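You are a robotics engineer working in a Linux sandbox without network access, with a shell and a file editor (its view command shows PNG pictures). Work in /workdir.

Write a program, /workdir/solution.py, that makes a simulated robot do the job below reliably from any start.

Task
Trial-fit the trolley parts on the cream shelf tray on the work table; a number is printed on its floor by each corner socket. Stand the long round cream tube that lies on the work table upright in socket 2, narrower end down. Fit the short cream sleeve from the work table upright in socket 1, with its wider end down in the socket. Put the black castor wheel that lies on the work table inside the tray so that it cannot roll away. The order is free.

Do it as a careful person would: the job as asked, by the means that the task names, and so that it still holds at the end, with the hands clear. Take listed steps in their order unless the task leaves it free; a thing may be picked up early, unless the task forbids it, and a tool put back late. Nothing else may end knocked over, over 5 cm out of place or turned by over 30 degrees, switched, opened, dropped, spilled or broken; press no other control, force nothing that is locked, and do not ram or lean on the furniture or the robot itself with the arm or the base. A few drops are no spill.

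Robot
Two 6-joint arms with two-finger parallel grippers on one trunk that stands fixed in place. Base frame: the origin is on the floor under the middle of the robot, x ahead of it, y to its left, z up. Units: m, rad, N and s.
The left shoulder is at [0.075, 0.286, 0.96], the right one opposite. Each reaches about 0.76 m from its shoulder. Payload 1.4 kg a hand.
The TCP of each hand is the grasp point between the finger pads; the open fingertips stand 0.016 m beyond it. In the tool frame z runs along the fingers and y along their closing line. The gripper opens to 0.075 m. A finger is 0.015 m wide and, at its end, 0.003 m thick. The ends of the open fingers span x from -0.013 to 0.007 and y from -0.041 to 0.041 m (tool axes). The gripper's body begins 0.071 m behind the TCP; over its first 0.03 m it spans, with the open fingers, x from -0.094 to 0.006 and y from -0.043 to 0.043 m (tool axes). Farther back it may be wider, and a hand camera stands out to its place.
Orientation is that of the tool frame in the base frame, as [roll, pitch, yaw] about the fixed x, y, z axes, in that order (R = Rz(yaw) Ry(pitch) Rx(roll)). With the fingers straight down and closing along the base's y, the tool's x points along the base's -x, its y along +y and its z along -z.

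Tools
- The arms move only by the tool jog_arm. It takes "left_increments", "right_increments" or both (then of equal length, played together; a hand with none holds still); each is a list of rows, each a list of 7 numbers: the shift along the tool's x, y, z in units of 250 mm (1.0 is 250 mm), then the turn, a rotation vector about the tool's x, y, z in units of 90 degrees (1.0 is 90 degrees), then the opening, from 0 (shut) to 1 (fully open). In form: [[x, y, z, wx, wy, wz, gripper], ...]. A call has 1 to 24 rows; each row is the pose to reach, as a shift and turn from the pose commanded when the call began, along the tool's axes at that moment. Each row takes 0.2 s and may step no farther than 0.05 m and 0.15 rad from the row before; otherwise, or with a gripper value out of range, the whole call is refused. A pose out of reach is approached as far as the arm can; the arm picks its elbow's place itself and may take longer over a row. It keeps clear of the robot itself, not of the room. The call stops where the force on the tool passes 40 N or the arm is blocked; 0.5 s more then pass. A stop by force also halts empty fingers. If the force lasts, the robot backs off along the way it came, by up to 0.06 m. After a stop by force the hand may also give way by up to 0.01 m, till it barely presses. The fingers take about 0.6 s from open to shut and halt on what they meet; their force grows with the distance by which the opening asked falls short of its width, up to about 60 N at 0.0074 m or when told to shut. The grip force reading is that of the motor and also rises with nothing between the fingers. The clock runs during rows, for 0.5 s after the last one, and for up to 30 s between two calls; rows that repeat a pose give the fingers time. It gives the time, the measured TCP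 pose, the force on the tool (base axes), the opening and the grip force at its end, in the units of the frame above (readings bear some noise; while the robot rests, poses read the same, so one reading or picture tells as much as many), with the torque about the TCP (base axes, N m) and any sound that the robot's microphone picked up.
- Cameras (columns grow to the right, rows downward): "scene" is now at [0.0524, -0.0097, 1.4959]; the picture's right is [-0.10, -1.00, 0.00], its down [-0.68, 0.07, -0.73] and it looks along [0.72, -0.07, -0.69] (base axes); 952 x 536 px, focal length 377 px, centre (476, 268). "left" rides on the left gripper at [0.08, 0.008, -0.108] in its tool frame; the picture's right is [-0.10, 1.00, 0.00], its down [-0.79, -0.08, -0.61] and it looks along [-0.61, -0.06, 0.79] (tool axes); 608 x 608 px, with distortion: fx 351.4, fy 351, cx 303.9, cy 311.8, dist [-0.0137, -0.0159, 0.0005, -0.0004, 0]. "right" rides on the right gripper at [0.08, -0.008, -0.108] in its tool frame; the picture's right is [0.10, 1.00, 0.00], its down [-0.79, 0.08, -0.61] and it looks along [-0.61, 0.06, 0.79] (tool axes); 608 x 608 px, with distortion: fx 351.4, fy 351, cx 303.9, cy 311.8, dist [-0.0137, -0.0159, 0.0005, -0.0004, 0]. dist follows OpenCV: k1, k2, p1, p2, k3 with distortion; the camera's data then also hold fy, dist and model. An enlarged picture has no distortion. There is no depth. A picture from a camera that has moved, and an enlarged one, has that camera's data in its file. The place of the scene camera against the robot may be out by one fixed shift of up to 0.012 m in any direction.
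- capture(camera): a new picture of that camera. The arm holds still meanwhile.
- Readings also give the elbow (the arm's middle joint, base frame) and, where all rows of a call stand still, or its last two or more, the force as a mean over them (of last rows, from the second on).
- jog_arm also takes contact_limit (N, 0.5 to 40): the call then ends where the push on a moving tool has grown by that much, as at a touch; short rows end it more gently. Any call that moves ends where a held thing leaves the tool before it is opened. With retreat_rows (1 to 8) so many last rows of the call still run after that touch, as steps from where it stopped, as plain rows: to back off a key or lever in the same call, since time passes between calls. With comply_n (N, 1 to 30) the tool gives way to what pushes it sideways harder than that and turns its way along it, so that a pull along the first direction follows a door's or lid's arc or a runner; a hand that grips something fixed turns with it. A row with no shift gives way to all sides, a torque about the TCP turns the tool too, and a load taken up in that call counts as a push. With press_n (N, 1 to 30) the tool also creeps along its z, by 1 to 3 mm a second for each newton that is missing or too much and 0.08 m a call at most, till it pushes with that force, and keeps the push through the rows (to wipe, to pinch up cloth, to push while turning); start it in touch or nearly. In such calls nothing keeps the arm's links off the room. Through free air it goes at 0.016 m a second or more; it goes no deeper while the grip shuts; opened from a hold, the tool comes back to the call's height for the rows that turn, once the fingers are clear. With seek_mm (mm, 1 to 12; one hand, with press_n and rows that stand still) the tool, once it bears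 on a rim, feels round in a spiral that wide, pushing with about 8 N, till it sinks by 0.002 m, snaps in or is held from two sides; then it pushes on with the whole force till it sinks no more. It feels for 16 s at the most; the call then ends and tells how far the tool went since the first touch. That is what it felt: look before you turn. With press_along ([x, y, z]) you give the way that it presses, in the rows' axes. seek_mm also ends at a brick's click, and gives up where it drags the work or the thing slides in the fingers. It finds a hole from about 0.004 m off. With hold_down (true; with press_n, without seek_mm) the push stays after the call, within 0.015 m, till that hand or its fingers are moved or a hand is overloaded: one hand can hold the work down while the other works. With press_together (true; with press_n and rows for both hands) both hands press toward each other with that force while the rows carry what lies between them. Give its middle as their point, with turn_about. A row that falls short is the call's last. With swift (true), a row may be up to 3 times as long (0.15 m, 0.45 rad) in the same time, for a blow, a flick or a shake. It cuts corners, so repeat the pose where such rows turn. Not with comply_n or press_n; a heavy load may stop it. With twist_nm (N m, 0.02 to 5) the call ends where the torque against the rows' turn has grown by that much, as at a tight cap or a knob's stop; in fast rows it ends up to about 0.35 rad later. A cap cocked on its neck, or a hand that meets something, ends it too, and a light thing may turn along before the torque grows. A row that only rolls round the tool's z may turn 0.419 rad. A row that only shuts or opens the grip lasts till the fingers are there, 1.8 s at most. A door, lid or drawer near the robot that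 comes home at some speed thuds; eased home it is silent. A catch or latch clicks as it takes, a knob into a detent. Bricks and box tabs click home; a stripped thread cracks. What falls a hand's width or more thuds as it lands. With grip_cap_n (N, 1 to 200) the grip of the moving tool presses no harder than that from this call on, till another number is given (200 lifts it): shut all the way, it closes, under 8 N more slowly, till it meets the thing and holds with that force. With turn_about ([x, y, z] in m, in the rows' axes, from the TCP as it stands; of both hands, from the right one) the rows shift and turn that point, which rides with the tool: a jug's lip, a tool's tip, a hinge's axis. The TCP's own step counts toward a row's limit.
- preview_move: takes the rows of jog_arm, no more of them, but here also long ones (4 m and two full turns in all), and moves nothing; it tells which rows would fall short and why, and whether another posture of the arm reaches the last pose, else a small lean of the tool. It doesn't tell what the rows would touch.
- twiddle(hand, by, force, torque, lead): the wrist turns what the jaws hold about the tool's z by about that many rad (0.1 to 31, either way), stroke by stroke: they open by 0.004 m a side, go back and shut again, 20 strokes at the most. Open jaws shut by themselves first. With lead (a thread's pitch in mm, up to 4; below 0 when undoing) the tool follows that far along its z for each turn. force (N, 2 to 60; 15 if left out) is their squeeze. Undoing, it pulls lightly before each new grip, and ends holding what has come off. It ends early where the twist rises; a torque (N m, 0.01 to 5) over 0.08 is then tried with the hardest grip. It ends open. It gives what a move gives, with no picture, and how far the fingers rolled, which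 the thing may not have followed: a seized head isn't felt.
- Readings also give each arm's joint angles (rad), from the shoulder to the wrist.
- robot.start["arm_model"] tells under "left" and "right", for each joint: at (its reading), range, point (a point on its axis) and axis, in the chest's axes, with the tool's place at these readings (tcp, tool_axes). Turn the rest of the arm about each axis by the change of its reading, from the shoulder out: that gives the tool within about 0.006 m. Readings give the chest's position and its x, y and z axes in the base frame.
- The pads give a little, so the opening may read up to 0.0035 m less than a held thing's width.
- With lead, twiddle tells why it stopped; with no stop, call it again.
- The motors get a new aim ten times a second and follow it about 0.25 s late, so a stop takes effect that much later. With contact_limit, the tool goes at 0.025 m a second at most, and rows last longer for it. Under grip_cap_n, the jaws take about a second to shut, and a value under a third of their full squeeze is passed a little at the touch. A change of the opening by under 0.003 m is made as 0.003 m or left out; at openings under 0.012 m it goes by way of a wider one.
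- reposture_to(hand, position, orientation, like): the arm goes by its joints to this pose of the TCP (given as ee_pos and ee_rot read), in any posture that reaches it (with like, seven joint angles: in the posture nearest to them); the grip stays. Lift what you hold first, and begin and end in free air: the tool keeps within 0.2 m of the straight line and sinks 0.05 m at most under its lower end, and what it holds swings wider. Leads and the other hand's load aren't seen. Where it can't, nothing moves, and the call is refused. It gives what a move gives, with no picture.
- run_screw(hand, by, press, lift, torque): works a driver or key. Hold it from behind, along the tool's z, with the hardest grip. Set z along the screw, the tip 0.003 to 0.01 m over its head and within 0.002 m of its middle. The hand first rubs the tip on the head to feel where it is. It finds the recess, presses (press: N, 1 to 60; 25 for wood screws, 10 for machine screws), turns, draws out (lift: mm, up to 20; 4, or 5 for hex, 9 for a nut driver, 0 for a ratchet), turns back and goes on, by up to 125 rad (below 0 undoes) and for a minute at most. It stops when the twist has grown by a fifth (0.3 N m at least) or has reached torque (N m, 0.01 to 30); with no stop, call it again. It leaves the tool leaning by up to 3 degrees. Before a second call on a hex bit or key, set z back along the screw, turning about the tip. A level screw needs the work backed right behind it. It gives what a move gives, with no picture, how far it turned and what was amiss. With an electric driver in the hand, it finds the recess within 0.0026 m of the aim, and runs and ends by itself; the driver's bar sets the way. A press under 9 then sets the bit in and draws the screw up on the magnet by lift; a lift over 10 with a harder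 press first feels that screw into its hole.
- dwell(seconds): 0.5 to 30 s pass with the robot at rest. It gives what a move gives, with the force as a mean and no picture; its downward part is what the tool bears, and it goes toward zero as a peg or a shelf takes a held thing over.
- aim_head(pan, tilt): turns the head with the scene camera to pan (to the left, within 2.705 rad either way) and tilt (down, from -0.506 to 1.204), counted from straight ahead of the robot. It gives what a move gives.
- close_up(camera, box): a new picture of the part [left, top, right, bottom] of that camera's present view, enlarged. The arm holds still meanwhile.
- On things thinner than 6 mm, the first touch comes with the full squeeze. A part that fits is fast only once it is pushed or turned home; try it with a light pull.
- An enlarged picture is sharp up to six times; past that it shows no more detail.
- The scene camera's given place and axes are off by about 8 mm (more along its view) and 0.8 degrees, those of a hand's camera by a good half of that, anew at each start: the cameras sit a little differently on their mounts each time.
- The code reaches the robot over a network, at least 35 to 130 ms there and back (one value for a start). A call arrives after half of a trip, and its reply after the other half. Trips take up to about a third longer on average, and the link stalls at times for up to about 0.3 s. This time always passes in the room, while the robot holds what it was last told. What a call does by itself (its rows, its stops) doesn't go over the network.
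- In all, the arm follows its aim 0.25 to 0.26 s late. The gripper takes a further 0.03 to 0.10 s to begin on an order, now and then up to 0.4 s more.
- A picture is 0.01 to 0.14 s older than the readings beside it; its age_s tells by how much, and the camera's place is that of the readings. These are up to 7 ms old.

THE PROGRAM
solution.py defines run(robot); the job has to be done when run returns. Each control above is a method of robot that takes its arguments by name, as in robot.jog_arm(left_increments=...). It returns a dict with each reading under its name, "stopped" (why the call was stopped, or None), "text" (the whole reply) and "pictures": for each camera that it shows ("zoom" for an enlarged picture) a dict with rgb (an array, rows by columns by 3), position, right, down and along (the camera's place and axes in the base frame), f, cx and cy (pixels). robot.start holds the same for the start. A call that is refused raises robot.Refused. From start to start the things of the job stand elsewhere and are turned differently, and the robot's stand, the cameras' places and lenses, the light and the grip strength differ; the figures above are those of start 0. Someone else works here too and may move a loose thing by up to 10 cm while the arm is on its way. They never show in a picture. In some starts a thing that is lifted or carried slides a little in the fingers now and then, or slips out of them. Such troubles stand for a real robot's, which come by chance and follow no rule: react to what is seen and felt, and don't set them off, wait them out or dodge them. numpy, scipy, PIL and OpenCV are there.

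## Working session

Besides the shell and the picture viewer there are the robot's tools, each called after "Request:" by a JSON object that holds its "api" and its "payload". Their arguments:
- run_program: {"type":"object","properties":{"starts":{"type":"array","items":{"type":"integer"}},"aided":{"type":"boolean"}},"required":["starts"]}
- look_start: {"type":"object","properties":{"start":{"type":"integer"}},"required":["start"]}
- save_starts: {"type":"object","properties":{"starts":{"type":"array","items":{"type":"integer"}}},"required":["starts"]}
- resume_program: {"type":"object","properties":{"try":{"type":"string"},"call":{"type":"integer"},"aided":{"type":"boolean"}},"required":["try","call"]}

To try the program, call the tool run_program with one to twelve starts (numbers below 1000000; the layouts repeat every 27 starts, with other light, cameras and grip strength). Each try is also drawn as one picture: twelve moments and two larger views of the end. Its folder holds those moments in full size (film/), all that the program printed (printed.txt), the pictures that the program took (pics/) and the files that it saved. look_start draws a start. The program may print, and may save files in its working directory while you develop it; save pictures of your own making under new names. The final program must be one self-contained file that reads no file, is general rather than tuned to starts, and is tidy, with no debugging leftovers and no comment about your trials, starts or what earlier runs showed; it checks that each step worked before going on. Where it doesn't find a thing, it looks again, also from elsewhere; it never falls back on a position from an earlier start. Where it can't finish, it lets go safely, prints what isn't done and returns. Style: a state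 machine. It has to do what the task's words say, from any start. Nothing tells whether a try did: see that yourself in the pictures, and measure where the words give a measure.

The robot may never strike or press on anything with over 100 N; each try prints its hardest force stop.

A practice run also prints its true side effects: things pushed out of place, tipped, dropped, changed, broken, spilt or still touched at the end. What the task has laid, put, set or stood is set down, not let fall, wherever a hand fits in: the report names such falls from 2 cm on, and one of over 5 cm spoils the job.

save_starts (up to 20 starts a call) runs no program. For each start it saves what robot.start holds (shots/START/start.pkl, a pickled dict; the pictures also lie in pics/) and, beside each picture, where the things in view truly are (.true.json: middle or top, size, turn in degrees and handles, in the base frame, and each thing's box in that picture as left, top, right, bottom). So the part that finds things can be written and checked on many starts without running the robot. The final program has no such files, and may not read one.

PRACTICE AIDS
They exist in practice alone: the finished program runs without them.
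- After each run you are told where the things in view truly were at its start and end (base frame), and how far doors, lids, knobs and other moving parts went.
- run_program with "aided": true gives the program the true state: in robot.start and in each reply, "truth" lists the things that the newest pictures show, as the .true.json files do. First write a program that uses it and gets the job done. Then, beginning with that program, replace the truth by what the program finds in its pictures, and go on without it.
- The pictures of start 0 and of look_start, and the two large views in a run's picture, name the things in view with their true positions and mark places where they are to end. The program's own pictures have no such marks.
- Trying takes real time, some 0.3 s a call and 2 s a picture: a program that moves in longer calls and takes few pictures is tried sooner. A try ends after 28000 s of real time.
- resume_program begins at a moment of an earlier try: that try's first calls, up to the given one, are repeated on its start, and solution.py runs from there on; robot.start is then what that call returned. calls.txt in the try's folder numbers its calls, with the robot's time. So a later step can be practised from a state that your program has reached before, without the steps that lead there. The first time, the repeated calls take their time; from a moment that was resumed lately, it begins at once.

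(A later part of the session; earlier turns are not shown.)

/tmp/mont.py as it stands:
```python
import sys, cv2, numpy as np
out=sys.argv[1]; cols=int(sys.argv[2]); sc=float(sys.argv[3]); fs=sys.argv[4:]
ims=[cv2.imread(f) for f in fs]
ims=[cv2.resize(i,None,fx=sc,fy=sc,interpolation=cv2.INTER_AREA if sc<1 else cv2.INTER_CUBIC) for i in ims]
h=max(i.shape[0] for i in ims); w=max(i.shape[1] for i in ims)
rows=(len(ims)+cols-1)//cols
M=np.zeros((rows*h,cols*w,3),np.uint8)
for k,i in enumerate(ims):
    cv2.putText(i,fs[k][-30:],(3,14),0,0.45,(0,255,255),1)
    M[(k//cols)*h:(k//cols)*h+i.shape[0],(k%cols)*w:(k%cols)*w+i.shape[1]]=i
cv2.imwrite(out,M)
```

Request:
{"api": "run_program", "payload": {"starts": [1024,1025,1026,1027,1028,1029,1030,1031,1032,1033,1034,1035]}}

```text
start 1024: the program ran to its end; ended at 374 s after 210 calls; force stops 0; side effects: none; picture: runs/042_start1024/film.png
truly, at the start (base frame, m): trolley post middle [0.602, -0.321, 0.777], turned -124.0 degrees; shelf tray socket number 2 top [0.399, -0.065, 0.785], turned -96.0 degrees; castor middle [0.446, -0.335, 0.768], turned 140.0 degrees; shelf tray top [0.665, 0.073, 0.771], turned -96.0 degrees; shelf tray socket number 1 top [0.434, 0.263, 0.785], turned -96.0 degrees; castor wheel middle [0.423, -0.352, 0.799], turned to 57.9 degrees (shut 0.0, open 360.0); castor wheel middle [0.413, -0.359, 0.778], turned to 58.6 degrees (shut 0.0, open 360.0); castor swivel middle [0.424, -0.35, 0.784], turned to -8.3 degrees (shut 0.0, open 360.0)
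truly, at the end (base frame, m): trolley post middle [0.402, -0.063, 0.955], turned 80.0 degrees; shelf tray socket number 2 top [0.402, -0.063, 0.785], turned -96.0 degrees; castor middle [0.54, 0.069, 0.792], turned 160.0 degrees; shelf tray top [0.668, 0.073, 0.771], turned -96.0 degrees; short sleeve middle [0.438, 0.265, 0.811], turned 118.0 degrees; shelf tray socket number 1 top [0.438, 0.265, 0.785], turned -96.0 degrees
truly, parts that move: castor wheel turns from 0 (shut) to 360 (open) degrees: 57.9 at the start, 57.9 to 58.6 on the way, 58.6 at the end; castor swivel turns from 0 (shut) to 360 (open) degrees: -8.3 at the start, -8.3 to -8.2 on the way, -8.2 at the end; castor wheel turns from 0 (shut) to 360 (open) degrees: 58.3 at the start, 57.9 to 58.3 on the way, 57.9 at the end; castor wheel turns from 0 (shut) to 360 (open) degrees: 58 at the start, 57.9 to 58 on the way, 57.9 at the end; castor wheel turns from 0 (shut) to 360 (open) degrees: 58 at the start, 57.9 to 58 on the way, 57.9 at the end; castor wheel turns from 0 (shut) to 360 (open) degrees: 58 at the start, 57.9 to 58 on the way, 57.9 at the end; castor wheel turns from 0 (shut) to 360 (open) degrees: 58 at the start, 57.9 to 58 on the way, 57.9 at the end; castor wheel turns from 0 (shut) to 360 (open) degrees: 58 at the start, 57.9 to 58 on the way, 57.9 at the end
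set_down: the long tube left the fingers
All three parts are in place.

start 1025: the program ran to its end; ended at 865 s after 520 calls; force stops 6, the hardest at 44 N; side effects: none; picture: runs/042_start1025/film.png
truly, at the start (base frame, m): trolley post middle [0.452, -0.271, 0.777], turned -124.0 degrees; castor middle [0.296, -0.285, 0.768], turned 140.0 degrees; shelf tray top [0.518, 0.098, 0.771], turned 78.0 degrees; short sleeve middle [0.243, 0.399, 0.787], turned 135.0 degrees; shelf tray socket number 1 top [0.728, -0.116, 0.785], turned 78.0 degrees; castor wheel middle [0.273, -0.302, 0.799], turned to 57.9 degrees (shut 0.0, open 360.0); castor swivel middle [0.274, -0.3, 0.784], turned to -8.3 degrees (shut 0.0, open 360.0); castor wheel middle [0.263, -0.309, 0.778], turned to 58.6 degrees (shut 0.0, open 360.0); shelf tray middle [0.518, 0.098, 0.783], turned 78.0 degrees
truly, at the end (base frame, m): trolley post middle [0.792, 0.21, 0.955], turned -63.0 degrees; shelf tray socket number 2 top [0.792, 0.21, 0.785], turned 80.0 degrees; castor middle [0.397, 0.098, 0.792], turned 164.0 degrees; shelf tray top [0.517, 0.091, 0.771], turned 80.0 degrees; short sleeve middle [0.198, 0.342, 0.787], turned 144.0 degrees; shelf tray socket number 1 top [0.734, -0.115, 0.785], turned 80.0 degrees; castor swivel middle [0.378, 0.074, 0.792], turned to -9.2 degrees (shut 0.0, open 360.0); castor wheel middle [0.372, 0.065, 0.804], turned to 59.3 degrees (shut 0.0, open 360.0); castor wheel middle [0.372, 0.065, 0.78], turned to 56.7 degrees (shut 0.0, open 360.0); shelf tray middle [0.517, 0.091, 0.783], turned 80.0 degrees
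truly, parts that move: castor wheel turns from 0 (shut) to 360 (open) degrees: 57.9 at the start, 57.9 to 58.6 on the way, 57.9 at the end; castor swivel turns from 0 (shut) to 360 (open) degrees: -8.3 at the start, -9.2 to -8.3 on the way, -9.2 at the end; castor wheel turns from 0 (shut) to 360 (open) degrees: 59.3 at the start, 58 to 59.3 on the way, 58 at the end; castor wheel turns from 0 (shut) to 360 (open) degrees: 59.3 at the start, 59.3 to 63.3 on the way, 63.3 at the end; castor wheel turns from 0 (shut) to 360 (open) degrees: 59.3 at the start, 59.3 to 63.3 on the way, 63.3 at the end; castor wheel turns from 0 (shut) to 360 (open) degrees: 59.3 at the start, 59.3 to 63.3 on the way, 63.3 at the end; castor wheel turns from 0 (shut) to 360 (open) degrees: 59.3 at the start, 59.3 to 63.3 on the way, 63.3 at the end; castor wheel turns from 0 (shut) to 360 (open) degrees: 59.3 at the start, 59.3 to 63.6 on the way, 63.6 at the end
pick: the short sleeve isn't where it was seen
pick: the left arm was stopped: stopped in row 2 (left hand): the force on the tool passed its limit at 43 N (the readings are from after the stop); the commanded pose is now the measured one
pick: the left arm was stopped: stopped in row 2 (left hand): the force on the tool passed its limit at 41 N (the readings are from after the stop); the commanded pose is now the measured one
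pick: the left arm was stopped: stopped in row 3 (left hand): the force on the tool passed its limit at 44 N (the readings are from after the stop); the commanded pose is now the measured one
pick: the left arm was stopped: stopped in row 2 (left hand): the force on the tool passed its limit at 44 N (the readings are from after the stop); the commanded pose is now the measured one
survey: the left hand fell short of its way
survey: the left hand fell short of its way
survey: the left hand fell short of its way
pick: the left arm was stopped: stopped in row 3 (left hand): the force on the tool passed its limit at 42 N (the readings are from after the stop); the commanded pose is now the measured one
pick: the long tube left the fingers
line_up: the long tube doesn't sit right in the fingers
line_up: the socket isn't where it was seen
pick: the left arm was stopped: stopped in row 2 (left hand): the force on the tool passed its limit at 44 N (the readings are from after the stop); the commanded pose is now the measured one
survey: the left hand fell short of its way
pick: the hand doesn't get to the short sleeve
survey: the left hand fell short of its way
survey: the left hand fell short of its way
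survey: the left hand fell short of its way
survey: the left hand fell short of its way
survey: the left hand fell short of its way
Not done: short sleeve.

start 1026: the program ran to its end; ended at 392 s after 218 calls; force stops 0; side effects: none; picture: runs/042_start1026/film.png
truly, at the start (base frame, m): trolley post middle [0.652, -0.371, 0.777], turned -124.0 degrees; shelf tray socket number 2 top [0.468, -0.212, 0.785], turned -90.0 degrees; castor middle [0.496, -0.385, 0.768], turned 140.0 degrees; shelf tray top [0.718, -0.047, 0.771], turned -90.0 degrees; shelf tray socket number 1 top [0.468, 0.118, 0.785], turned -90.0 degrees; castor wheel middle [0.473, -0.402, 0.799], turned to 57.9 degrees (shut 0.0, open 360.0); castor wheel middle [0.463, -0.409, 0.778], turned to 58.6 degrees (shut 0.0, open 360.0); castor swivel middle [0.474, -0.4, 0.784], turned to -8.3 degrees (shut 0.0, open 360.0)
truly, at the end (base frame, m): trolley post middle [0.47, -0.215, 0.955], turned -18.0 degrees; shelf tray socket number 2 top [0.47, -0.215, 0.785], turned -90.0 degrees; castor middle [0.61, -0.093, 0.792], turned 135.0 degrees; shelf tray top [0.719, -0.049, 0.771], turned -90.0 degrees; short sleeve middle [0.468, 0.115, 0.811], turned 44.0 degrees; shelf tray socket number 1 top [0.468, 0.115, 0.785], turned -90.0 degrees
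truly, parts that move: castor wheel turns from 0 (shut) to 360 (open) degrees: 57.9 at the start, 57.9 to 58.6 on the way, 58.6 at the end; castor swivel turns from 0 (shut) to 360 (open) degrees: -8.3 at the start, -8.3 to -8.2 on the way, -8.2 at the end; castor wheel turns from 0 (shut) to 360 (open) degrees: 57.9 at the start, 40.8 to 57.9 on the way, 40.8 at the end; castor wheel turns from 0 (shut) to 360 (open) degrees: 57.9 at the start, 40.8 to 57.9 on the way, 40.8 at the end; castor wheel turns from 0 (shut) to 360 (open) degrees: 57.9 at the start, 40.8 to 57.9 on the way, 40.8 at the end; castor wheel turns from 0 (shut) to 360 (open) degrees: 57.9 at the start, 40.8 to 57.9 on the way, 40.8 at the end; castor wheel turns from 0 (shut) to 360 (open) degrees: 57.9 at the start, 40.8 to 57.9 on the way, 40.8 at the end; castor wheel turns from 0 (shut) to 360 (open) degrees: 57.9 at the start, 40.8 to 57.9 on the way, 40.8 at the end
pick: the long tube left the fingers
All three parts are in place.

start 1027: the program ran to its end; ended at 315 s after 174 calls; force stops 0; side effects: none; picture: runs/042_start1027/film.png
truly, at the start (base frame, m): trolley post middle [0.552, -0.271, 0.777], turned -124.0 degrees; shelf tray socket number 2 top [0.402, -0.105, 0.785], turned -85.0 degrees; castor middle [0.396, -0.285, 0.768], turned 140.0 degrees; shelf tray top [0.635, 0.083, 0.771], turned -85.0 degrees; short sleeve middle [0.338, 0.423, 0.787], turned 175.0 degrees; shelf tray socket number 1 top [0.37, 0.223, 0.785], turned -85.0 degrees; castor wheel middle [0.373, -0.302, 0.799], turned to 57.9 degrees (shut 0.0, open 360.0); castor wheel middle [0.363, -0.309, 0.778], turned to 58.6 degrees (shut 0.0, open 360.0); castor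 swivel middle [0.374, -0.3, 0.784], turned to -8.3 degrees (shut 0.0, open 360.0); shelf tray middle [0.635, 0.083, 0.783], turned -85.0 degrees
truly, at the end (base frame, m): trolley post middle [0.403, -0.105, 0.955], turned 56.0 degrees; shelf tray socket number 2 top [0.403, -0.105, 0.785], turned -85.0 degrees; castor middle [0.543, 0.026, 0.792], turned 146.0 degrees; shelf tray top [0.637, 0.083, 0.771], turned -85.0 degrees; short sleeve middle [0.372, 0.224, 0.811], turned 91.0 degrees; shelf tray socket number 1 top [0.372, 0.224, 0.785], turned -85.0 degrees
truly, parts that move: castor wheel turns from 0 (shut) to 360 (open) degrees: 57.9 at the start, 57.9 to 58.6 on the way, 58.6 at the end; castor swivel turns from 0 (shut) to 360 (open) degrees: -8.3 at the start, -8.3 to -8.2 on the way, -8.2 at the end; castor wheel turns from 0 (shut) to 360 (open) degrees: 58 at the start, 58 to 58.5 on the way, 58.5 at the end; castor wheel turns from 0 (shut) to 360 (open) degrees: 58 at the start, 57.8 to 58 on the way, 57.8 at the end; castor wheel turns from 0 (shut) to 360 (open) degrees: 58 at the start, 57.8 to 58 on the way, 57.8 at the end; castor wheel turns from 0 (shut) to 360 (open) degrees: 58 at the start, 57.8 to 58 on the way, 57.8 at the end; castor wheel turns from 0 (shut) to 360 (open) degrees: 58 at the start, 57.8 to 58 on the way, 57.8 at the end; castor wheel turns from 0 (shut) to 360 (open) degrees: 58 at the start, 57.8 to 58 on the way, 57.8 at the end
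All three parts are in place.

start 1028: the program ran to its end; ended at 487 s after 259 calls; force stops 0; side effects: none; picture: runs/042_start1028/film.png
truly, at the start (base frame, m): trolley post middle [0.452, -0.371, 0.777], turned -124.0 degrees; shelf tray socket number 2 top [0.82, -0.206, 0.785], turned -6.0 degrees; castor middle [0.296, -0.385, 0.768], turned 140.0 degrees; shelf tray top [0.68, 0.059, 0.771], turned -6.0 degrees; short sleeve middle [0.427, 0.275, 0.787], turned -103.0 degrees; shelf tray socket number 1 top [0.492, -0.174, 0.785], turned -6.0 degrees; castor wheel middle [0.273, -0.402, 0.799], turned to 57.9 degrees (shut 0.0, open 360.0); castor wheel middle [0.263, -0.409, 0.778], turned to 58.6 degrees (shut 0.0, open 360.0); castor swivel middle [0.274, -0.4, 0.784], turned to -8.3 degrees (shut 0.0, open 360.0)
truly, at the end (base frame, m): trolley post middle [0.816, -0.219, 0.955], turned 54.0 degrees; shelf tray socket number 2 top [0.816, -0.219, 0.785], turned -6.0 degrees; castor middle [0.633, -0.107, 0.792], turned 117.0 degrees; shelf tray top [0.681, 0.048, 0.771], turned -6.0 degrees; short sleeve middle [0.489, -0.182, 0.811], turned -120.0 degrees; shelf tray socket number 1 top [0.489, -0.182, 0.785], turned -6.0 degrees
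truly, parts that move: castor wheel turns from 0 (shut) to 360 (open) degrees: 57.9 at the start, 57.9 to 58.6 on the way, 57.9 at the end; castor swivel turns from 0 (shut) to 360 (open) degrees: -8.3 at the start, -8.4 to -8.3 on the way, -8.3 at the end; castor wheel turns from 0 (shut) to 360 (open) degrees: 57.6 at the start, 57.6 to 57.9 on the way, 57.9 at the end; castor wheel turns from 0 (shut) to 360 (open) degrees: 57.2 at the start, 57.2 to 57.9 on the way, 57.9 at the end; castor wheel turns from 0 (shut) to 360 (open) degrees: 57.2 at the start, 57.2 to 57.9 on the way, 57.9 at the end; castor wheel turns from 0 (shut) to 360 (open) degrees: 57.2 at the start, 57.2 to 57.9 on the way, 57.9 at the end; castor wheel turns from 0 (shut) to 360 (open) degrees: 57.2 at the start, 57.2 to 57.9 on the way, 57.9 at the end; castor wheel turns from 0 (shut) to 360 (open) degrees: 57.2 at the start, 57.2 to 57.9 on the way, 57.9 at the end
carry_to_socket: the long tube left the fingers
All three parts are in place.

start 1029: the program ran to its end; ended at 536 s after 306 calls; force stops 0; side effects: none; picture: runs/042_start1029/film.png
truly, at the start (base frame, m): trolley post middle [0.502, -0.421, 0.777], turned -124.0 degrees; shelf tray socket number 2 top [0.491, -0.171, 0.785], turned -92.0 degrees; castor middle [0.346, -0.435, 0.768], turned 140.0 degrees; shelf tray top [0.746, -0.014, 0.771], turned -92.0 degrees; short sleeve middle [0.31, 0.202, 0.787], turned 149.0 degrees; castor wheel middle [0.323, -0.452, 0.799], turned to 57.9 degrees (shut 0.0, open 360.0); castor wheel middle [0.312, -0.459, 0.778], turned to 58.6 degrees (shut 0.0, open 360.0); castor swivel middle [0.324, -0.45, 0.784], turned to -8.3 degrees (shut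 0.0, open 360.0)
truly, at the end (base frame, m): trolley post middle [0.493, -0.172, 0.955], turned -100.0 degrees; shelf tray socket number 2 top [0.493, -0.172, 0.785], turned -92.0 degrees; castor middle [0.647, -0.097, 0.792], turned 128.0 degrees; shelf tray top [0.747, -0.014, 0.771], turned -92.0 degrees; short sleeve middle [0.502, 0.158, 0.811], turned -153.0 degrees; shelf tray socket number 1 top [0.502, 0.158, 0.785], turned -92.0 degrees
truly, parts that move: castor wheel turns from 0 (shut) to 360 (open) degrees: 57.9 at the start, 57.9 to 58.6 on the way, 57.9 at the end; castor swivel turns from 0 (shut) to 360 (open) degrees: -8.3 at the start, -8.3 to -8.3 on the way, -8.3 at the end; castor wheel turns from 0 (shut) to 360 (open) degrees: 58.6 at the start, 57.8 to 58.6 on the way, 57.8 at the end; castor wheel turns from 0 (shut) to 360 (open) degrees: 58.6 at the start, 57.8 to 58.6 on the way, 57.8 at the end; castor wheel turns from 0 (shut) to 360 (open) degrees: 58.6 at the start, 57.8 to 58.6 on the way, 57.8 at the end; castor wheel turns from 0 (shut) to 360 (open) degrees: 58.6 at the start, 57.8 to 58.6 on the way, 57.8 at the end; castor wheel turns from 0 (shut) to 360 (open) degrees: 58.6 at the start, 57.8 to 58.6 on the way, 57.8 at the end; castor wheel turns from 0 (shut) to 360 (open) degrees: 58.6 at the start, 57.8 to 58.6 on the way, 57.8 at the end
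pick: the long tube isn't where it was seen
pick: the long tube isn't where it was seen
pick: the long tube left the fingers
All three parts are in place.

start 1030: the program ran to its end; ended at 332 s after 186 calls; force stops 0; side effects: none; picture: runs/042_start1030/film.png
truly, at the start (base frame, m): trolley post middle [0.552, -0.321, 0.777], turned -124.0 degrees; shelf tray socket number 2 top [0.552, -0.123, 0.785], turned -68.0 degrees; castor middle [0.396, -0.335, 0.768], turned 140.0 degrees; shelf tray top [0.72, 0.125, 0.771], turned -68.0 degrees; short sleeve middle [0.342, 0.265, 0.787], turned -152.0 degrees; castor wheel middle [0.373, -0.352, 0.799], turned to 57.9 degrees (shut 0.0, open 360.0); castor wheel middle [0.363, -0.359, 0.778], turned to 58.6 degrees (shut 0.0, open 360.0); castor swivel middle [0.374, -0.35, 0.784], turned to -8.3 degrees (shut 0.0, open 360.0)
truly, at the end (base frame, m): trolley post middle [0.551, -0.123, 0.955], turned 29.0 degrees; shelf tray socket number 2 top [0.551, -0.123, 0.785], turned -68.0 degrees; castor middle [0.646, 0.056, 0.792], turned 146.0 degrees; shelf tray top [0.719, 0.125, 0.771], turned -68.0 degrees; short sleeve middle [0.425, 0.182, 0.811], turned -127.0 degrees; shelf tray socket number 1 top [0.425, 0.182, 0.785], turned -68.0 degrees
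truly, parts that move: castor wheel turns from 0 (shut) to 360 (open) degrees: 57.9 at the start, 57.9 to 58.6 on the way, 58 at the end; castor swivel turns from 0 (shut) to 360 (open) degrees: -8.3 at the start, -8.5 to -8 on the way, -8 at the end; castor wheel turns from 0 (shut) to 360 (open) degrees: 58.4 at the start, 58 to 58.4 on the way, 58 at the end; castor wheel turns from 0 (shut) to 360 (open) degrees: 58.4 at the start, 58 to 58.4 on the way, 58 at the end; castor wheel turns from 0 (shut) to 360 (open) degrees: 58.4 at the start, 58 to 58.4 on the way, 58 at the end; castor wheel turns from 0 (shut) to 360 (open) degrees: 58.4 at the start, 58 to 58.4 on the way, 58 at the end; castor wheel turns from 0 (shut) to 360 (open) degrees: 58.4 at the start, 58 to 58.4 on the way, 58 at the end; castor wheel turns from 0 (shut) to 360 (open) degrees: 58.4 at the start, 58 to 58.4 on the way, 58 at the end
All three parts are in place.

start 1031: the program ran to its end; ended at 328 s after 185 calls; force stops 0; side effects: none; picture: runs/042_start1031/film.png
truly, at the start (base frame, m): trolley post middle [0.602, -0.321, 0.777], turned -124.0 degrees; shelf tray socket number 2 top [0.378, -0.022, 0.785], turned -97.0 degrees; castor middle [0.446, -0.335, 0.768], turned 140.0 degrees; shelf tray top [0.646, 0.112, 0.771], turned -97.0 degrees; short sleeve middle [0.523, 0.38, 0.787], turned -82.0 degrees; shelf tray socket number 1 top [0.418, 0.306, 0.785], turned -97.0 degrees; castor wheel middle [0.423, -0.352, 0.799], turned to 57.9 degrees (shut 0.0, open 360.0); castor wheel middle [0.413, -0.359, 0.778], turned to 58.6 degrees (shut 0.0, open 360.0); castor swivel middle [0.424, -0.35, 0.784], turned to -8.3 degrees (shut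 0.0, open 360.0); shelf tray middle [0.646, 0.112, 0.783], turned -97.0 degrees
truly, at the end (base frame, m): trolley post middle [0.379, -0.022, 0.955], turned 135.0 degrees; shelf tray socket number 2 top [0.379, -0.022, 0.785], turned -97.0 degrees; castor middle [0.526, 0.113, 0.792], turned 164.0 degrees; shelf tray top [0.647, 0.111, 0.771], turned -97.0 degrees; short sleeve middle [0.418, 0.305, 0.811], turned -90.0 degrees; shelf tray socket number 1 top [0.418, 0.305, 0.785], turned -97.0 degrees
truly, parts that move: castor wheel turns from 0 (shut) to 360 (open) degrees: 57.9 at the start, 57.9 to 58.6 on the way, 57.9 at the end; castor swivel turns from 0 (shut) to 360 (open) degrees: -8.3 at the start, -8.3 to -7 on the way, -7.1 at the end; castor wheel turns from 0 (shut) to 360 (open) degrees: 57.1 at the start, 57.1 to 57.9 on the way, 57.9 at the end; castor wheel turns from 0 (shut) to 360 (open) degrees: 57 at the start, 57 to 57.9 on the way, 57.9 at the end; castor wheel turns from 0 (shut) to 360 (open) degrees: 57 at the start, 57 to 57.9 on the way, 57.9 at the end; castor wheel turns from 0 (shut) to 360 (open) degrees: 57 at the start, 57 to 57.9 on the way, 57.9 at the end; castor wheel turns from 0 (shut) to 360 (open) degrees: 57 at the start, 57 to 57.9 on the way, 57.9 at the end; castor wheel turns from 0 (shut) to 360 (open) degrees: 57 at the start, 57 to 57.9 on the way, 57.9 at the end
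All three parts are in place.

start 1032: the program ran to its end; ended at 779 s after 876 calls; force stops 0; side effects: castor on the floor; picture: runs/042_start1032/film.png
truly, at the start (base frame, m): trolley post middle [0.652, -0.321, 0.777], turned -124.0 degrees; shelf tray socket number 2 top [0.525, -0.095, 0.785], turned -87.0 degrees; castor middle [0.496, -0.335, 0.768], turned 140.0 degrees; castor wheel middle [0.473, -0.352, 0.799], turned to 57.9 degrees (shut 0.0, open 360.0); castor wheel middle [0.463, -0.359, 0.778], turned to 58.6 degrees (shut 0.0, open 360.0); castor swivel middle [0.474, -0.35, 0.784], turned to -8.3 degrees (shut 0.0, open 360.0)
truly, at the end (base frame, m): trolley post middle [0.527, -0.095, 0.955], turned 23.0 degrees; shelf tray socket number 2 top [0.527, -0.095, 0.785], turned -87.0 degrees; shelf tray top [0.766, 0.085, 0.771], turned -87.0 degrees; short sleeve middle [0.507, 0.234, 0.811], turned 51.0 degrees; shelf tray socket number 1 top [0.507, 0.234, 0.785], turned -87.0 degrees
truly, parts that move: castor wheel turns from 0 (shut) to 360 (open) degrees: 57.9 at the start, 57.9 to 58.6 on the way, 57.9 at the end; castor swivel turns from 0 (shut) to 360 (open) degrees: -8.3 at the start, -8.4 to -8.3 on the way, -8.4 at the end; castor wheel turns from 0 (shut) to 360 (open) degrees: 59.2 at the start, 58.1 to 59.2 on the way, 58.1 at the end; castor wheel turns from 0 (shut) to 360 (open) degrees: 59.2 at the start, 58.1 to 59.2 on the way, 58.1 at the end
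set_down: the castor wheel left the fingers
pick: the castor wheel isn't where it was seen
pick: the castor wheel isn't where it was seen
pick: the castor wheel isn't where it was seen
pick: the castor wheel isn't where it was seen
pick: the castor wheel isn't where it was seen
Not done: castor wheel.

start 1033: the program ran to its end; ended at 520 s after 299 calls; force stops 0; side effects: none; picture: runs/042_start1033/film.png
truly, at the start (base frame, m): trolley post middle [0.452, -0.471, 0.777], turned -124.0 degrees; castor middle [0.296, -0.485, 0.768], turned 140.0 degrees; shelf tray top [0.553, 0.005, 0.771], turned 91.0 degrees; short sleeve middle [0.449, 0.259, 0.787], turned 3.0 degrees; shelf tray socket number 1 top [0.806, -0.155, 0.785], turned 91.0 degrees; shelf tray middle [0.553, 0.005, 0.783], turned 91.0 degrees; castor wheel middle [0.273, -0.502, 0.799], turned to 57.9 degrees (shut 0.0, open 360.0); castor swivel middle [0.274, -0.5, 0.784], turned to -8.3 degrees (shut 0.0, open 360.0); castor wheel middle [0.262, -0.509, 0.778], turned to 58.6 degrees (shut 0.0, open 360.0)
truly, at the end (base frame, m): trolley post middle [0.794, 0.184, 0.955], turned -35.0 degrees; shelf tray socket number 2 top [0.794, 0.184, 0.785], turned 92.0 degrees; castor middle [0.466, -0.004, 0.792], turned 148.0 degrees; shelf tray top [0.551, 0.01, 0.771], turned 92.0 degrees; short sleeve middle [0.807, -0.145, 0.811], turned -71.0 degrees; shelf tray socket number 1 top [0.807, -0.145, 0.785], turned 92.0 degrees
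truly, parts that move: castor wheel turns from 0 (shut) to 360 (open) degrees: 57.9 at the start, 57.9 to 58.6 on the way, 57.9 at the end; castor swivel turns from 0 (shut) to 360 (open) degrees: -8.3 at the start, -8.5 to -8.3 on the way, -8.5 at the end; castor wheel turns from 0 (shut) to 360 (open) degrees: 58.8 at the start, 57.9 to 58.8 on the way, 57.9 at the end; castor wheel turns from 0 (shut) to 360 (open) degrees: 58.8 at the start, 57.9 to 58.8 on the way, 57.9 at the end; castor wheel turns from 0 (shut) to 360 (open) degrees: 58.8 at the start, 57.9 to 58.8 on the way, 57.9 at the end; castor wheel turns from 0 (shut) to 360 (open) degrees: 58.8 at the start, 57.9 to 58.8 on the way, 57.9 at the end; castor wheel turns from 0 (shut) to 360 (open) degrees: 58.8 at the start, 57.9 to 58.8 on the way, 57.9 at the end; castor wheel turns from 0 (shut) to 360 (open) degrees: 58.8 at the start, 57.9 to 58.8 on the way, 57.9 at the end
All three parts are in place.

start 1034: the program ran to its end; ended at 399 s after 203 calls; force stops 0; side effects: none; picture: runs/042_start1034/film.png
truly, at the start (base frame, m): trolley post middle [0.452, -0.371, 0.777], turned -124.0 degrees; shelf tray socket number 2 top [0.824, -0.171, 0.785], turned -5.0 degrees; castor middle [0.296, -0.385, 0.768], turned 140.0 degrees; shelf tray top [0.681, 0.092, 0.771], turned -5.0 degrees; short sleeve middle [0.398, 0.243, 0.787], turned -77.0 degrees; shelf tray socket number 1 top [0.496, -0.143, 0.785], turned -5.0 degrees; castor wheel middle [0.273, -0.402, 0.799], turned to 57.9 degrees (shut 0.0, open 360.0); castor wheel middle [0.263, -0.409, 0.778], turned to 58.6 degrees (shut 0.0, open 360.0); castor swivel middle [0.274, -0.4, 0.784], turned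 to -8.3 degrees (shut 0.0, open 360.0)
truly, at the end (base frame, m): trolley post middle [0.843, -0.189, 0.955], turned -46.0 degrees; shelf tray socket number 2 top [0.843, -0.189, 0.785], turned -6.0 degrees; castor middle [0.667, -0.057, 0.792], turned 96.0 degrees; shelf tray top [0.703, 0.076, 0.771], turned -6.0 degrees; short sleeve middle [0.515, -0.157, 0.811], turned -112.0 degrees; shelf tray socket number 1 top [0.515, -0.157, 0.785], turned -6.0 degrees
truly, parts that move: castor wheel turns from 0 (shut) to 360 (open) degrees: 57.9 at the start, 57.9 to 58.6 on the way, 57.9 at the end; castor swivel turns from 0 (shut) to 360 (open) degrees: -8.3 at the start, -8.4 to -8.3 on the way, -8.4 at the end; castor wheel turns from 0 (shut) to 360 (open) degrees: 58.6 at the start, 57.9 to 58.6 on the way, 57.9 at the end; castor wheel turns from 0 (shut) to 360 (open) degrees: 58 at the start, 57.9 to 58 on the way, 57.9 at the end; castor wheel turns from 0 (shut) to 360 (open) degrees: 58 at the start, 57.9 to 58 on the way, 57.9 at the end; castor wheel turns from 0 (shut) to 360 (open) degrees: 58 at the start, 57.9 to 58 on the way, 57.9 at the end; castor wheel turns from 0 (shut) to 360 (open) degrees: 58 at the start, 57.9 to 58 on the way, 57.9 at the end; castor wheel turns from 0 (shut) to 360 (open) degrees: 58 at the start, 57.9 to 58 on the way, 57.9 at the end
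All three parts are in place.

start 1035: the program ran to its end; ended at 412 s after 226 calls; force stops 0; side effects: none; picture: runs/042_start1035/film.png
truly, at the start (base frame, m): trolley post middle [0.452, -0.371, 0.777], turned -124.0 degrees; castor middle [0.296, -0.385, 0.768], turned 140.0 degrees; shelf tray top [0.662, 0.053, 0.771], turned -174.0 degrees; short sleeve middle [0.36, 0.191, 0.787], turned -5.0 degrees; castor wheel middle [0.273, -0.402, 0.799], turned to 57.9 degrees (shut 0.0, open 360.0); castor swivel middle [0.274, -0.4, 0.784], turned to -8.3 degrees (shut 0.0, open 360.0); castor wheel middle [0.263, -0.409, 0.778], turned to 58.6 degrees (shut 0.0, open 360.0); shelf tray middle [0.662, 0.053, 0.783], turned -174.0 degrees
truly, at the end (base frame, m): trolley post middle [0.47, 0.291, 0.955], turned 44.0 degrees; shelf tray socket number 2 top [0.47, 0.291, 0.785], turned -173.0 degrees; castor middle [0.655, -0.08, 0.792], turned 133.0 degrees; shelf tray top [0.665, 0.063, 0.771], turned -173.0 degrees; short sleeve middle [0.798, 0.332, 0.811], turned 45.0 degrees; shelf tray socket number 1 top [0.798, 0.332, 0.785], turned -173.0 degrees
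truly, parts that move: castor wheel turns from 0 (shut) to 360 (open) degrees: 57.9 at the start, 57.9 to 58.6 on the way, 57.9 at the end; castor swivel turns from 0 (shut) to 360 (open) degrees: -8.3 at the start, -8.3 to -8.3 on the way, -8.3 at the end; castor wheel turns from 0 (shut) to 360 (open) degrees: 58.2 at the start, 58 to 58.2 on the way, 58 at the end; castor wheel turns from 0 (shut) to 360 (open) degrees: 57.6 at the start, 57.6 to 58 on the way, 58 at the end; castor wheel turns from 0 (shut) to 360 (open) degrees: 57.6 at the start, 57.6 to 58 on the way, 58 at the end; castor wheel turns from 0 (shut) to 360 (open) degrees: 57.6 at the start, 57.6 to 58 on the way, 58 at the end; castor wheel turns from 0 (shut) to 360 (open) degrees: 57.6 at the start, 57.6 to 58 on the way, 58 at the end; castor wheel turns from 0 (shut) to 360 (open) degrees: 57.6 at the start, 57.6 to 58 on the way, 58 at the end
slide_tray: the left arm has no clear way
slide_tray: the left arm has no clear way
All three parts are in place.
```

```bash
cd /workdir; cmp solution.py dev/final_v3.py && echo same; cut -c1-170 runs/042_start1025/calls.txt | sed -n '1,140p'
```

```text
same
1 5.7 s jog_arm
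2 11.1 s jog_arm
3 12.5 s jog_arm
4 18.0 s jog_arm
5 23.4 s jog_arm
6 25.0 s jog_arm
7 26.3 s aim_head
8 26.4 s capture
9 27.8 s close_up
10 27.9 s close_up
11 28.0 s close_up
12 28.1 s close_up
13 28.9 s close_up
14 31.2 s close_up
15 31.3 s close_up
16 33.1 s close_up
17 40.0 s jog_arm
18 45.4 s jog_arm
19 46.7 s jog_arm
20 46.8 s capture
21 48.8 s jog_arm
22 48.9 s capture
23 50.4 s jog_arm
24 50.5 s capture
25 52.1 s jog_arm
26 54.4 s jog_arm
27 59.8 s jog_arm
28 64.2 s jog_arm
29 67.4 s jog_arm
30 68.8 s jog_arm
31 70.3 s jog_arm
32 71.5 s jog_arm
33 72.9 s jog_arm
34 75.2 s jog_arm
35 80.6 s jog_arm
36 86.0 s jog_arm
37 91.0 s jog_arm
38 92.1 s aim_head
39 92.3 s capture
40 93.5 s close_up
41 93.7 s close_up
42 93.8 s close_up
43 94.0 s close_up
44 94.6 s close_up
45 95.1 s close_up
46 95.3 s close_up
47 95.9 s close_up
48 103.8 s jog_arm
49 109.2 s jog_arm
50 113.6 s jog_arm
51 113.7 s capture
52 115.4 s jog_arm
53 115.5 s capture
54 117.2 s jog_arm
55 118.3 s jog_arm
56 118.4 s capture
57 119.4 s jog_arm
58 121.8 s jog_arm
59 127.3 s jog_arm
60 132.7 s jog_arm
61 136.5 s jog_arm
62 137.6 s aim_head
63 137.7 s capture
64 139.1 s close_up
65 139.2 s close_up
66 139.3 s close_up
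67 139.5 s close_up
68 140.1 s close_up
69 140.7 s close_up
70 140.8 s close_up
71 141.4 s close_up
72 141.7 s close_up
73 142.2 s close_up
74 142.6 s close_up
75 143.1 s close_up
76 143.5 s close_up
77 144.0 s close_up
78 147.4 s close_up
79 155.5 s jog_arm
80 159.7 s jog_arm
81 159.8 s capture
82 161.9 s jog_arm
83 162.0 s capture
84 163.7 s jog_arm
85 164.8 s jog_arm
86 165.8 s jog_arm
87 165.9 s capture
88 167.3 s jog_arm
89 168.3 s jog_arm
90 169.3 s jog_arm
91 169.4 s capture
92 170.6 s jog_arm
93 171.5 s jog_arm
94 172.3 s jog_arm
95 174.8 s jog_arm
96 180.2 s jog_arm
97 184.2 s jog_arm
98 185.3 s aim_head
99 185.4 s capture
100 186.7 s close_up
101 186.8 s close_up
102 186.9 s close_up
103 187.1 s close_up
104 187.7 s close_up
105 188.2 s close_up
106 188.4 s close_up
107 189.0 s close_up
108 197.0 s jog_arm
109 201.0 s jog_arm
110 201.1 s capture
111 203.3 s jog_arm
112 203.5 s capture
113 205.0 s jog_arm
114 206.0 s jog_arm
115 207.0 s jog_arm
116 207.1 s capture
117 208.7 s jog_arm
118 209.9 s jog_arm
119 210.9 s jog_arm
120 211.7 s jog_arm
121 213.8 s jog_arm
122 219.2 s jog_arm
123 223.4 s jog_arm
124 224.5 s aim_head
125 224.6 s capture
126 225.8 s close_up
127 226.1 s close_up
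128 226.2 s close_up
129 226.4 s close_up
130 227.1 s close_up
131 227.7 s close_up
132 227.8 s close_up
133 228.4 s close_up
134 236.2 s jog_arm
135 240.5 s jog_arm
136 240.6 s capture
137 242.7 s jog_arm
138 242.8 s capture
139 244.5 s jog_arm
140 245.6 s jog_arm
```

View /workdir/runs/042_start1025/film.png

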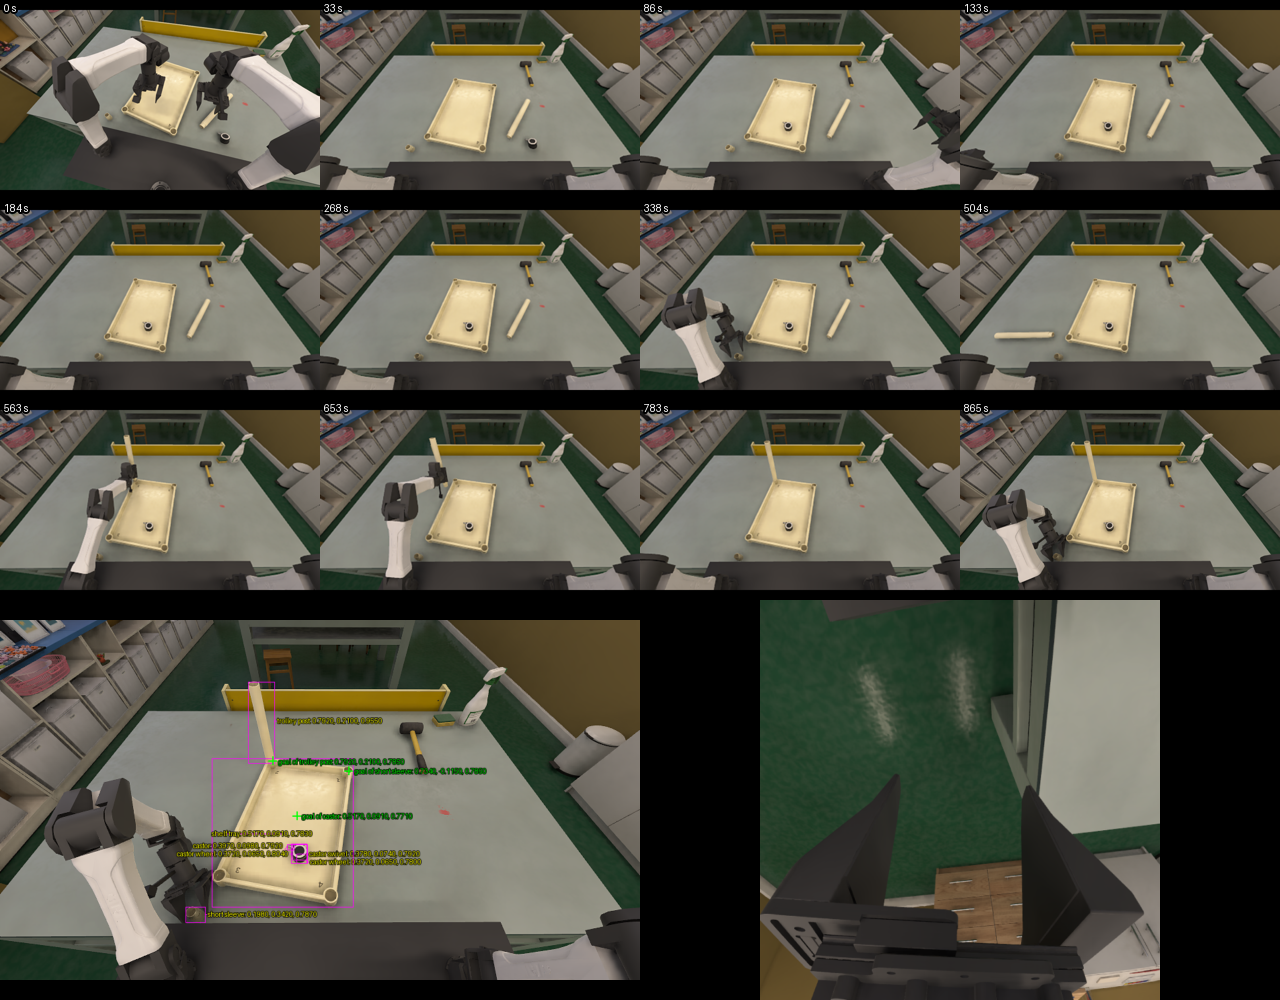

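View /workdir/runs/042_start1032/film.png

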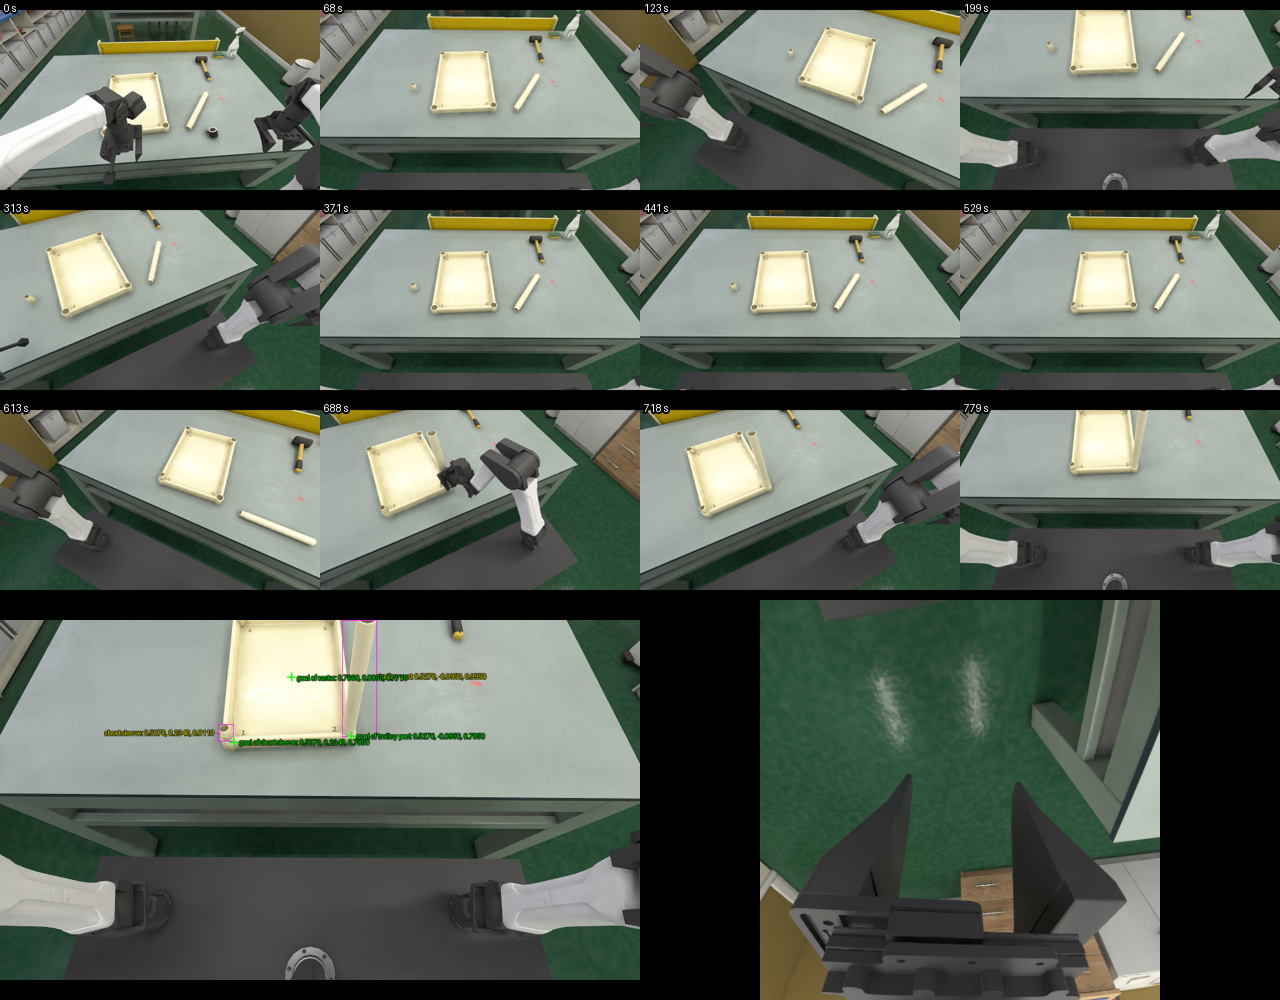

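```bash
cd /workdir; ls runs/042_start1025/pics | grep -v json | head -80 | tr '\n' ' '; echo; ls runs/042_start1025/film; ls runs/042_start1025; echo; head -45 runs/042_start1032/calls.txt | tr '\n' ';'; ls runs/042_start1032/pics | grep -v json | head -30 | tr '\n' ' '
```

```text
000_left.png 000_right.png 000_scene.png 012_scene.png 013_zoom.png 014_zoom.png 015_zoom.png 016_zoom.png 017_zoom.png 018_zoom.png 019_zoom.png 020_zoom.png 027_right.png 029_right.png 031_right.png 053_scene.png 054_zoom.png 055_zoom.png 056_zoom.png 057_zoom.png 058_zoom.png 059_zoom.png 060_zoom.png 061_zoom.png 067_left.png 069_left.png 072_left.png 081_scene.png 082_zoom.png 083_zoom.png 084_zoom.png 085_zoom.png 086_zoom.png 087_zoom.png 088_zoom.png 089_zoom.png 090_zoom.png 091_zoom.png 092_zoom.png 093_zoom.png 094_zoom.png 095_zoom.png 096_zoom.png 101_left.png 103_left.png 108_left.png 112_left.png 122_scene.png 123_zoom.png 124_zoom.png 125_zoom.png 126_zoom.png 127_zoom.png 128_zoom.png 129_zoom.png 130_zoom.png 134_left.png 136_left.png 140_left.png 151_scene.png 152_zoom.png 153_zoom.png 154_zoom.png 155_zoom.png 156_zoom.png 157_zoom.png 158_zoom.png 159_zoom.png 163_left.png 165_left.png 169_left.png 174_left.png 184_scene.png 185_zoom.png 186_zoom.png 187_zoom.png 188_zoom.png 189_zoom.png 190_zoom.png 191_zoom.png 
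00_0s.png
01_33s.png
02_86s.png
03_133s.png
04_184s.png
05_268s.png
06_338s.png
07_504s.png
08_563s.png
09_653s.png
10_783s.png
11_865s.png
calls.txt
film
film.png
pics
printed.txt
solution.py

1 5.7 s jog_arm;2 11.0 s jog_arm;3 13.4 s jog_arm;4 18.7 s jog_arm;5 20.3 s jog_arm;6 21.4 s aim_head;7 21.4 s capture;8 22.6 s close_up;9 22.6 s close_up;10 22.7 s close_up;11 22.8 s close_up;12 23.5 s close_up;13 23.9 s close_up;14 24.4 s close_up;15 24.8 s close_up;16 25.2 s close_up;17 27.3 s close_up;18 27.4 s close_up;19 29.0 s close_up;20 35.2 s jog_arm;21 40.6 s jog_arm;22 41.5 s jog_arm;23 41.5 s capture;24 42.8 s jog_arm;25 42.8 s capture;26 44.5 s jog_arm;27 44.5 s capture;28 46.0 s jog_arm;29 47.0 s jog_arm;30 47.0 s capture;31 48.1 s jog_arm;32 49.0 s jog_arm;33 50.0 s jog_arm;34 50.0 s capture;35 51.6 s jog_arm;36 53.7 s jog_arm;37 56.4 s jog_arm;38 57.5 s jog_arm;39 62.9 s jog_arm;40 68.2 s jog_arm;41 69.7 s jog_arm;42 70.8 s aim_head;43 70.8 s capture;44 71.9 s close_up;45 72.0 s close_up;000_left.png 000_right.png 000_scene.png 010_scene.png 011_zoom.png 012_zoom.png 013_zoom.png 014_zoom.png 015_zoom.png 016_zoom.png 017_zoom.png 018_zoom.png 019_zoom.png 020_zoom.png 022_zoom.png 023_zoom.png 029_right.png 031_right.png 033_right.png 037_right.png 041_right.png 054_scene.png 055_zoom.png 056_zoom.png 057_zoom.png 058_zoom.png 059_zoom.png 060_zoom.png 061_zoom.png 062_zoom.png 
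```

```bash
cd /workdir; cat dev/devtail.py; cat dev/hook_resume.py; cat dev/dbg.py
```

```text
import time as _time, os as _os, traceback as _tb
_T={'truth':{}, 'n':0, 'calls':0,'t':0}
def mm(v): return (np.asarray(v)*1000).round(1).tolist()
def deg(v): return np.degrees(v).round(1).tolist()
def log(*a,lvl=1):
    with open('log.txt','a') as f: print(f"[{_T['calls']}]"+('' if lvl==1 else '.'),*a,file=f)
def true_of(shape):
    t=_T['truth'].get({CASTOR:'castor wheel',SLEEVE:'short sleeve',POST:'trolley post'}[shape],{})
    return t.get('pivot',t.get('centre')),t.get('tilt',t.get('axis'))
def true_depth(shape):
    c,t=true_of(shape)
    return c and (round((RIM-c[2]+(0.17 if shape is POST else 0.0265))*1000,1),t,_T['truth'].get('shelf tray socket number %d'%SOCKET_NUMBER[shape],{}).get('top'))
def snap(view,bodies,blockers=()):
    im=cv2.resize(view.rgb[...,::-1].astype(np.uint8),None,fx=1.5,fy=1.5,interpolation=cv2.INTER_CUBIC)
    for b in bodies:
        if b:
            for p in visible_edges(view,b,blockers)[1]:
                cv2.circle(im,tuple(int(v) for v in np.round(((p+.5)*1.5-.5)*8)),6,(0,0,255),-1,cv2.LINE_AA,3)
    _os.makedirs('snap',exist_ok=True); _T['n']+=1
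    cv2.imwrite(f"snap/{_T['calls']:03d}_{_T['n']%10}.jpg",im)
def report(job):
    sc=job.scene; T=_T['truth']
    log('tray',mm(sc.tray.origin),round(np.degrees(np.arctan2(sc.tray.rotation[1,0],sc.tray.rotation[0,0])),1),round(sc.tray.quality,2),sc.corners,"from home",mm(sc.tray.origin-job.tray_home.origin),deg(job.tray_home.turn_to(sc.tray)[2]),'true',T.get('shelf tray',{}).get('top'))
    for sh,nm in ((CASTOR,'castor wheel'),(SLEEVE,'short sleeve'),(POST,'trolley post')):
        b=sc.parts.get(sh); t=T.get(nm,{})
        if not b: log('  ',nm,'NOT FOUND',t); continue
        c=b.world(sh.spine).mean(0); tc=t.get('pivot',t.get('centre'))
        log('  ',nm,mm(c),'q',round(b.quality,2),'lean',deg(b.lean),'head',deg(b.heading),'err',tc and mm(c-tc),t.get('tilt'),'DONE' if job.is_done(sh) else '', mm(b.origin-sc.socket(SOCKET_NUMBER[sh]).origin) if sh is not CASTOR else '')
class _R:
    def __init__(s,r): s._r=r; s.start=r.start; s.Refused=r.Refused
    def __getattr__(s,n):
        f=getattr(s._r,n)
        def g(**k):
            r=f(**k); _T['calls']+=1
            for t in r.get('truth',[]) or []: _T['truth'][t['name']]=t
            if r.get('stopped'): log('TEXT',r['stopped'])
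            return r
        return g
_run=run
def run(robot):
    try: _run(_R(robot))
    except Exception: print(_tb.format_exc()[-900:])
def _dump(view,close,near,held,truth):
    import pickle
    f=lambda v:dict(rgb=v.rgb.astype(np.uint8),position=v.eye,right=v.axes[0],down=v.axes[1],along=v.axes[2],f=v.focal[0],fy=v.focal[1],cx=v.centre[0]+.5,cy=v.centre[1]+.5,dist=v.dist,gap=v.gap)
    pickle.dump(dict(view=f(view),close=f(close),near=(near.origin,near.rotation,near.shape.corners[0]),held=(held.origin,held.rotation,held.shape.name),truth=truth),open(f"depth_{_T['calls']}.pkl",'wb'))

_run2 = run
def run(robot):
    r = robot.jog_arm(left_increments=[[0,0,0,0,0,0,1]], right_increments=[[0,0,0,0,0,0,1]])
    start = dict(r); start['pictures'] = {c: robot.capture(camera=c)['pictures'][c] for c in ('left', 'right')}
    class P:
        Refused = robot.Refused
        def __getattr__(s, n): return getattr(robot, n)
    p = P(); p.start = start
    _run2(p)
import json,glob,cv2,numpy as np,pickle,sys,time
exec(''.join(l for f in sorted(glob.glob('/workdir/dev/src/*.py')) for l in open(f) if '#DBG' not in l))
def loadpic(f):
    if not f.startswith('/'): f='/workdir/runs/'+f
    f=f.replace('.png','')
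    d=json.load(open(f+'.json')); d['rgb']=cv2.imread(f+'.png')[...,::-1]; return d
def V(f): return View(loadpic(f))
def draw(view,bodies,blockers=(),scale=2,pad=15,size=None):
    allp=[visible_edges(view,b,blockers) for b in bodies if b is not None]
    P=np.vstack([a[1] for a in allp]+[np.zeros((0,2))])
    if len(P)==0: P=np.array([[0,0],view.size])
    lo=np.maximum(P.min(0)-pad,0).astype(int); hi=np.minimum(P.max(0)+pad,view.size).astype(int)
    if size: scale=size/max(hi-lo)
    im=cv2.resize(view.rgb[lo[1]:hi[1],lo[0]:hi[0],::-1].astype(np.uint8),None,fx=scale,fy=scale,interpolation=cv2.INTER_CUBIC)
    for a in allp:
        for p,n,s in zip(a[1],a[2],a[3]):
            q=(p-lo+0.5)*scale-0.5
            cv2.circle(im,tuple(int(v) for v in np.round(q*8)),8,(0,0,255) if s==0 else (255,0,0),-1,cv2.LINE_AA,3)
    return im
def sheet(ims,out,cols=4,labels=None):
    h=max(i.shape[0] for i in ims); w=max(i.shape[1] for i in ims); rows=(len(ims)+cols-1)//cols
    M=np.zeros((rows*h,cols*w,3),np.uint8)
    for k,i in enumerate(ims):
        M[(k//cols)*h:(k//cols)*h+i.shape[0],(k%cols)*w:(k%cols)*w+i.shape[1]]=i
        if labels: cv2.putText(M,str(labels[k]),((k%cols)*w+3,(k//cols)*h+14),0,0.5,(0,255,255),1)
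    cv2.imwrite(out,M)
def Rz(a): return turn_by([0,0,a])
def rnd(d): return {k:round(v,2) for k,v in d.items()}
np.set_printoptions(precision=4,suppress=True,linewidth=160)
```

```bash
cd /workdir; P=runs/042_start1025/pics; python /tmp/mont.py /tmp/m1.png 4 0.8 $P/072_left.png $P/101_left.png $P/103_left.png $P/108_left.png $P/112_left.png $P/134_left.png $P/136_left.png $P/140_left.png; python - <<'E'
import cv2
a=cv2.imread('/workdir/runs/042_start1025/film/06_338s.png'); b=cv2.imread('/workdir/runs/042_start1025/film/11_865s.png'); print(a.shape)
h,w=a.shape[:2]
c=[cv2.resize(x[int(h*.35):,:int(w*.42)],None,fx=2.4,fy=2.4,interpolation=cv2.INTER_CUBIC) for x in (a,b)]
cv2.imwrite('/tmp/m2.png',cv2.convertScaleAbs(cv2.hconcat(c),alpha=1.5))
E
cat $P/112_left.json
```

```text
(400, 640, 3)
{"position": [0.1989, 0.3589, 0.9131], "right": [-0.4543, 0.8872, -0.0797], "down": [0.8886, 0.4449, -0.1125], "along": [-0.0643, -0.122, -0.9904], "f": 351.4, "cx": 303.9, "cy": 311.8, "fy": 351.0, "dist": [-0.0137, -0.0159, 0.0005, -0.0004, 0], "model": "radial", "age_s": 0.022}
```

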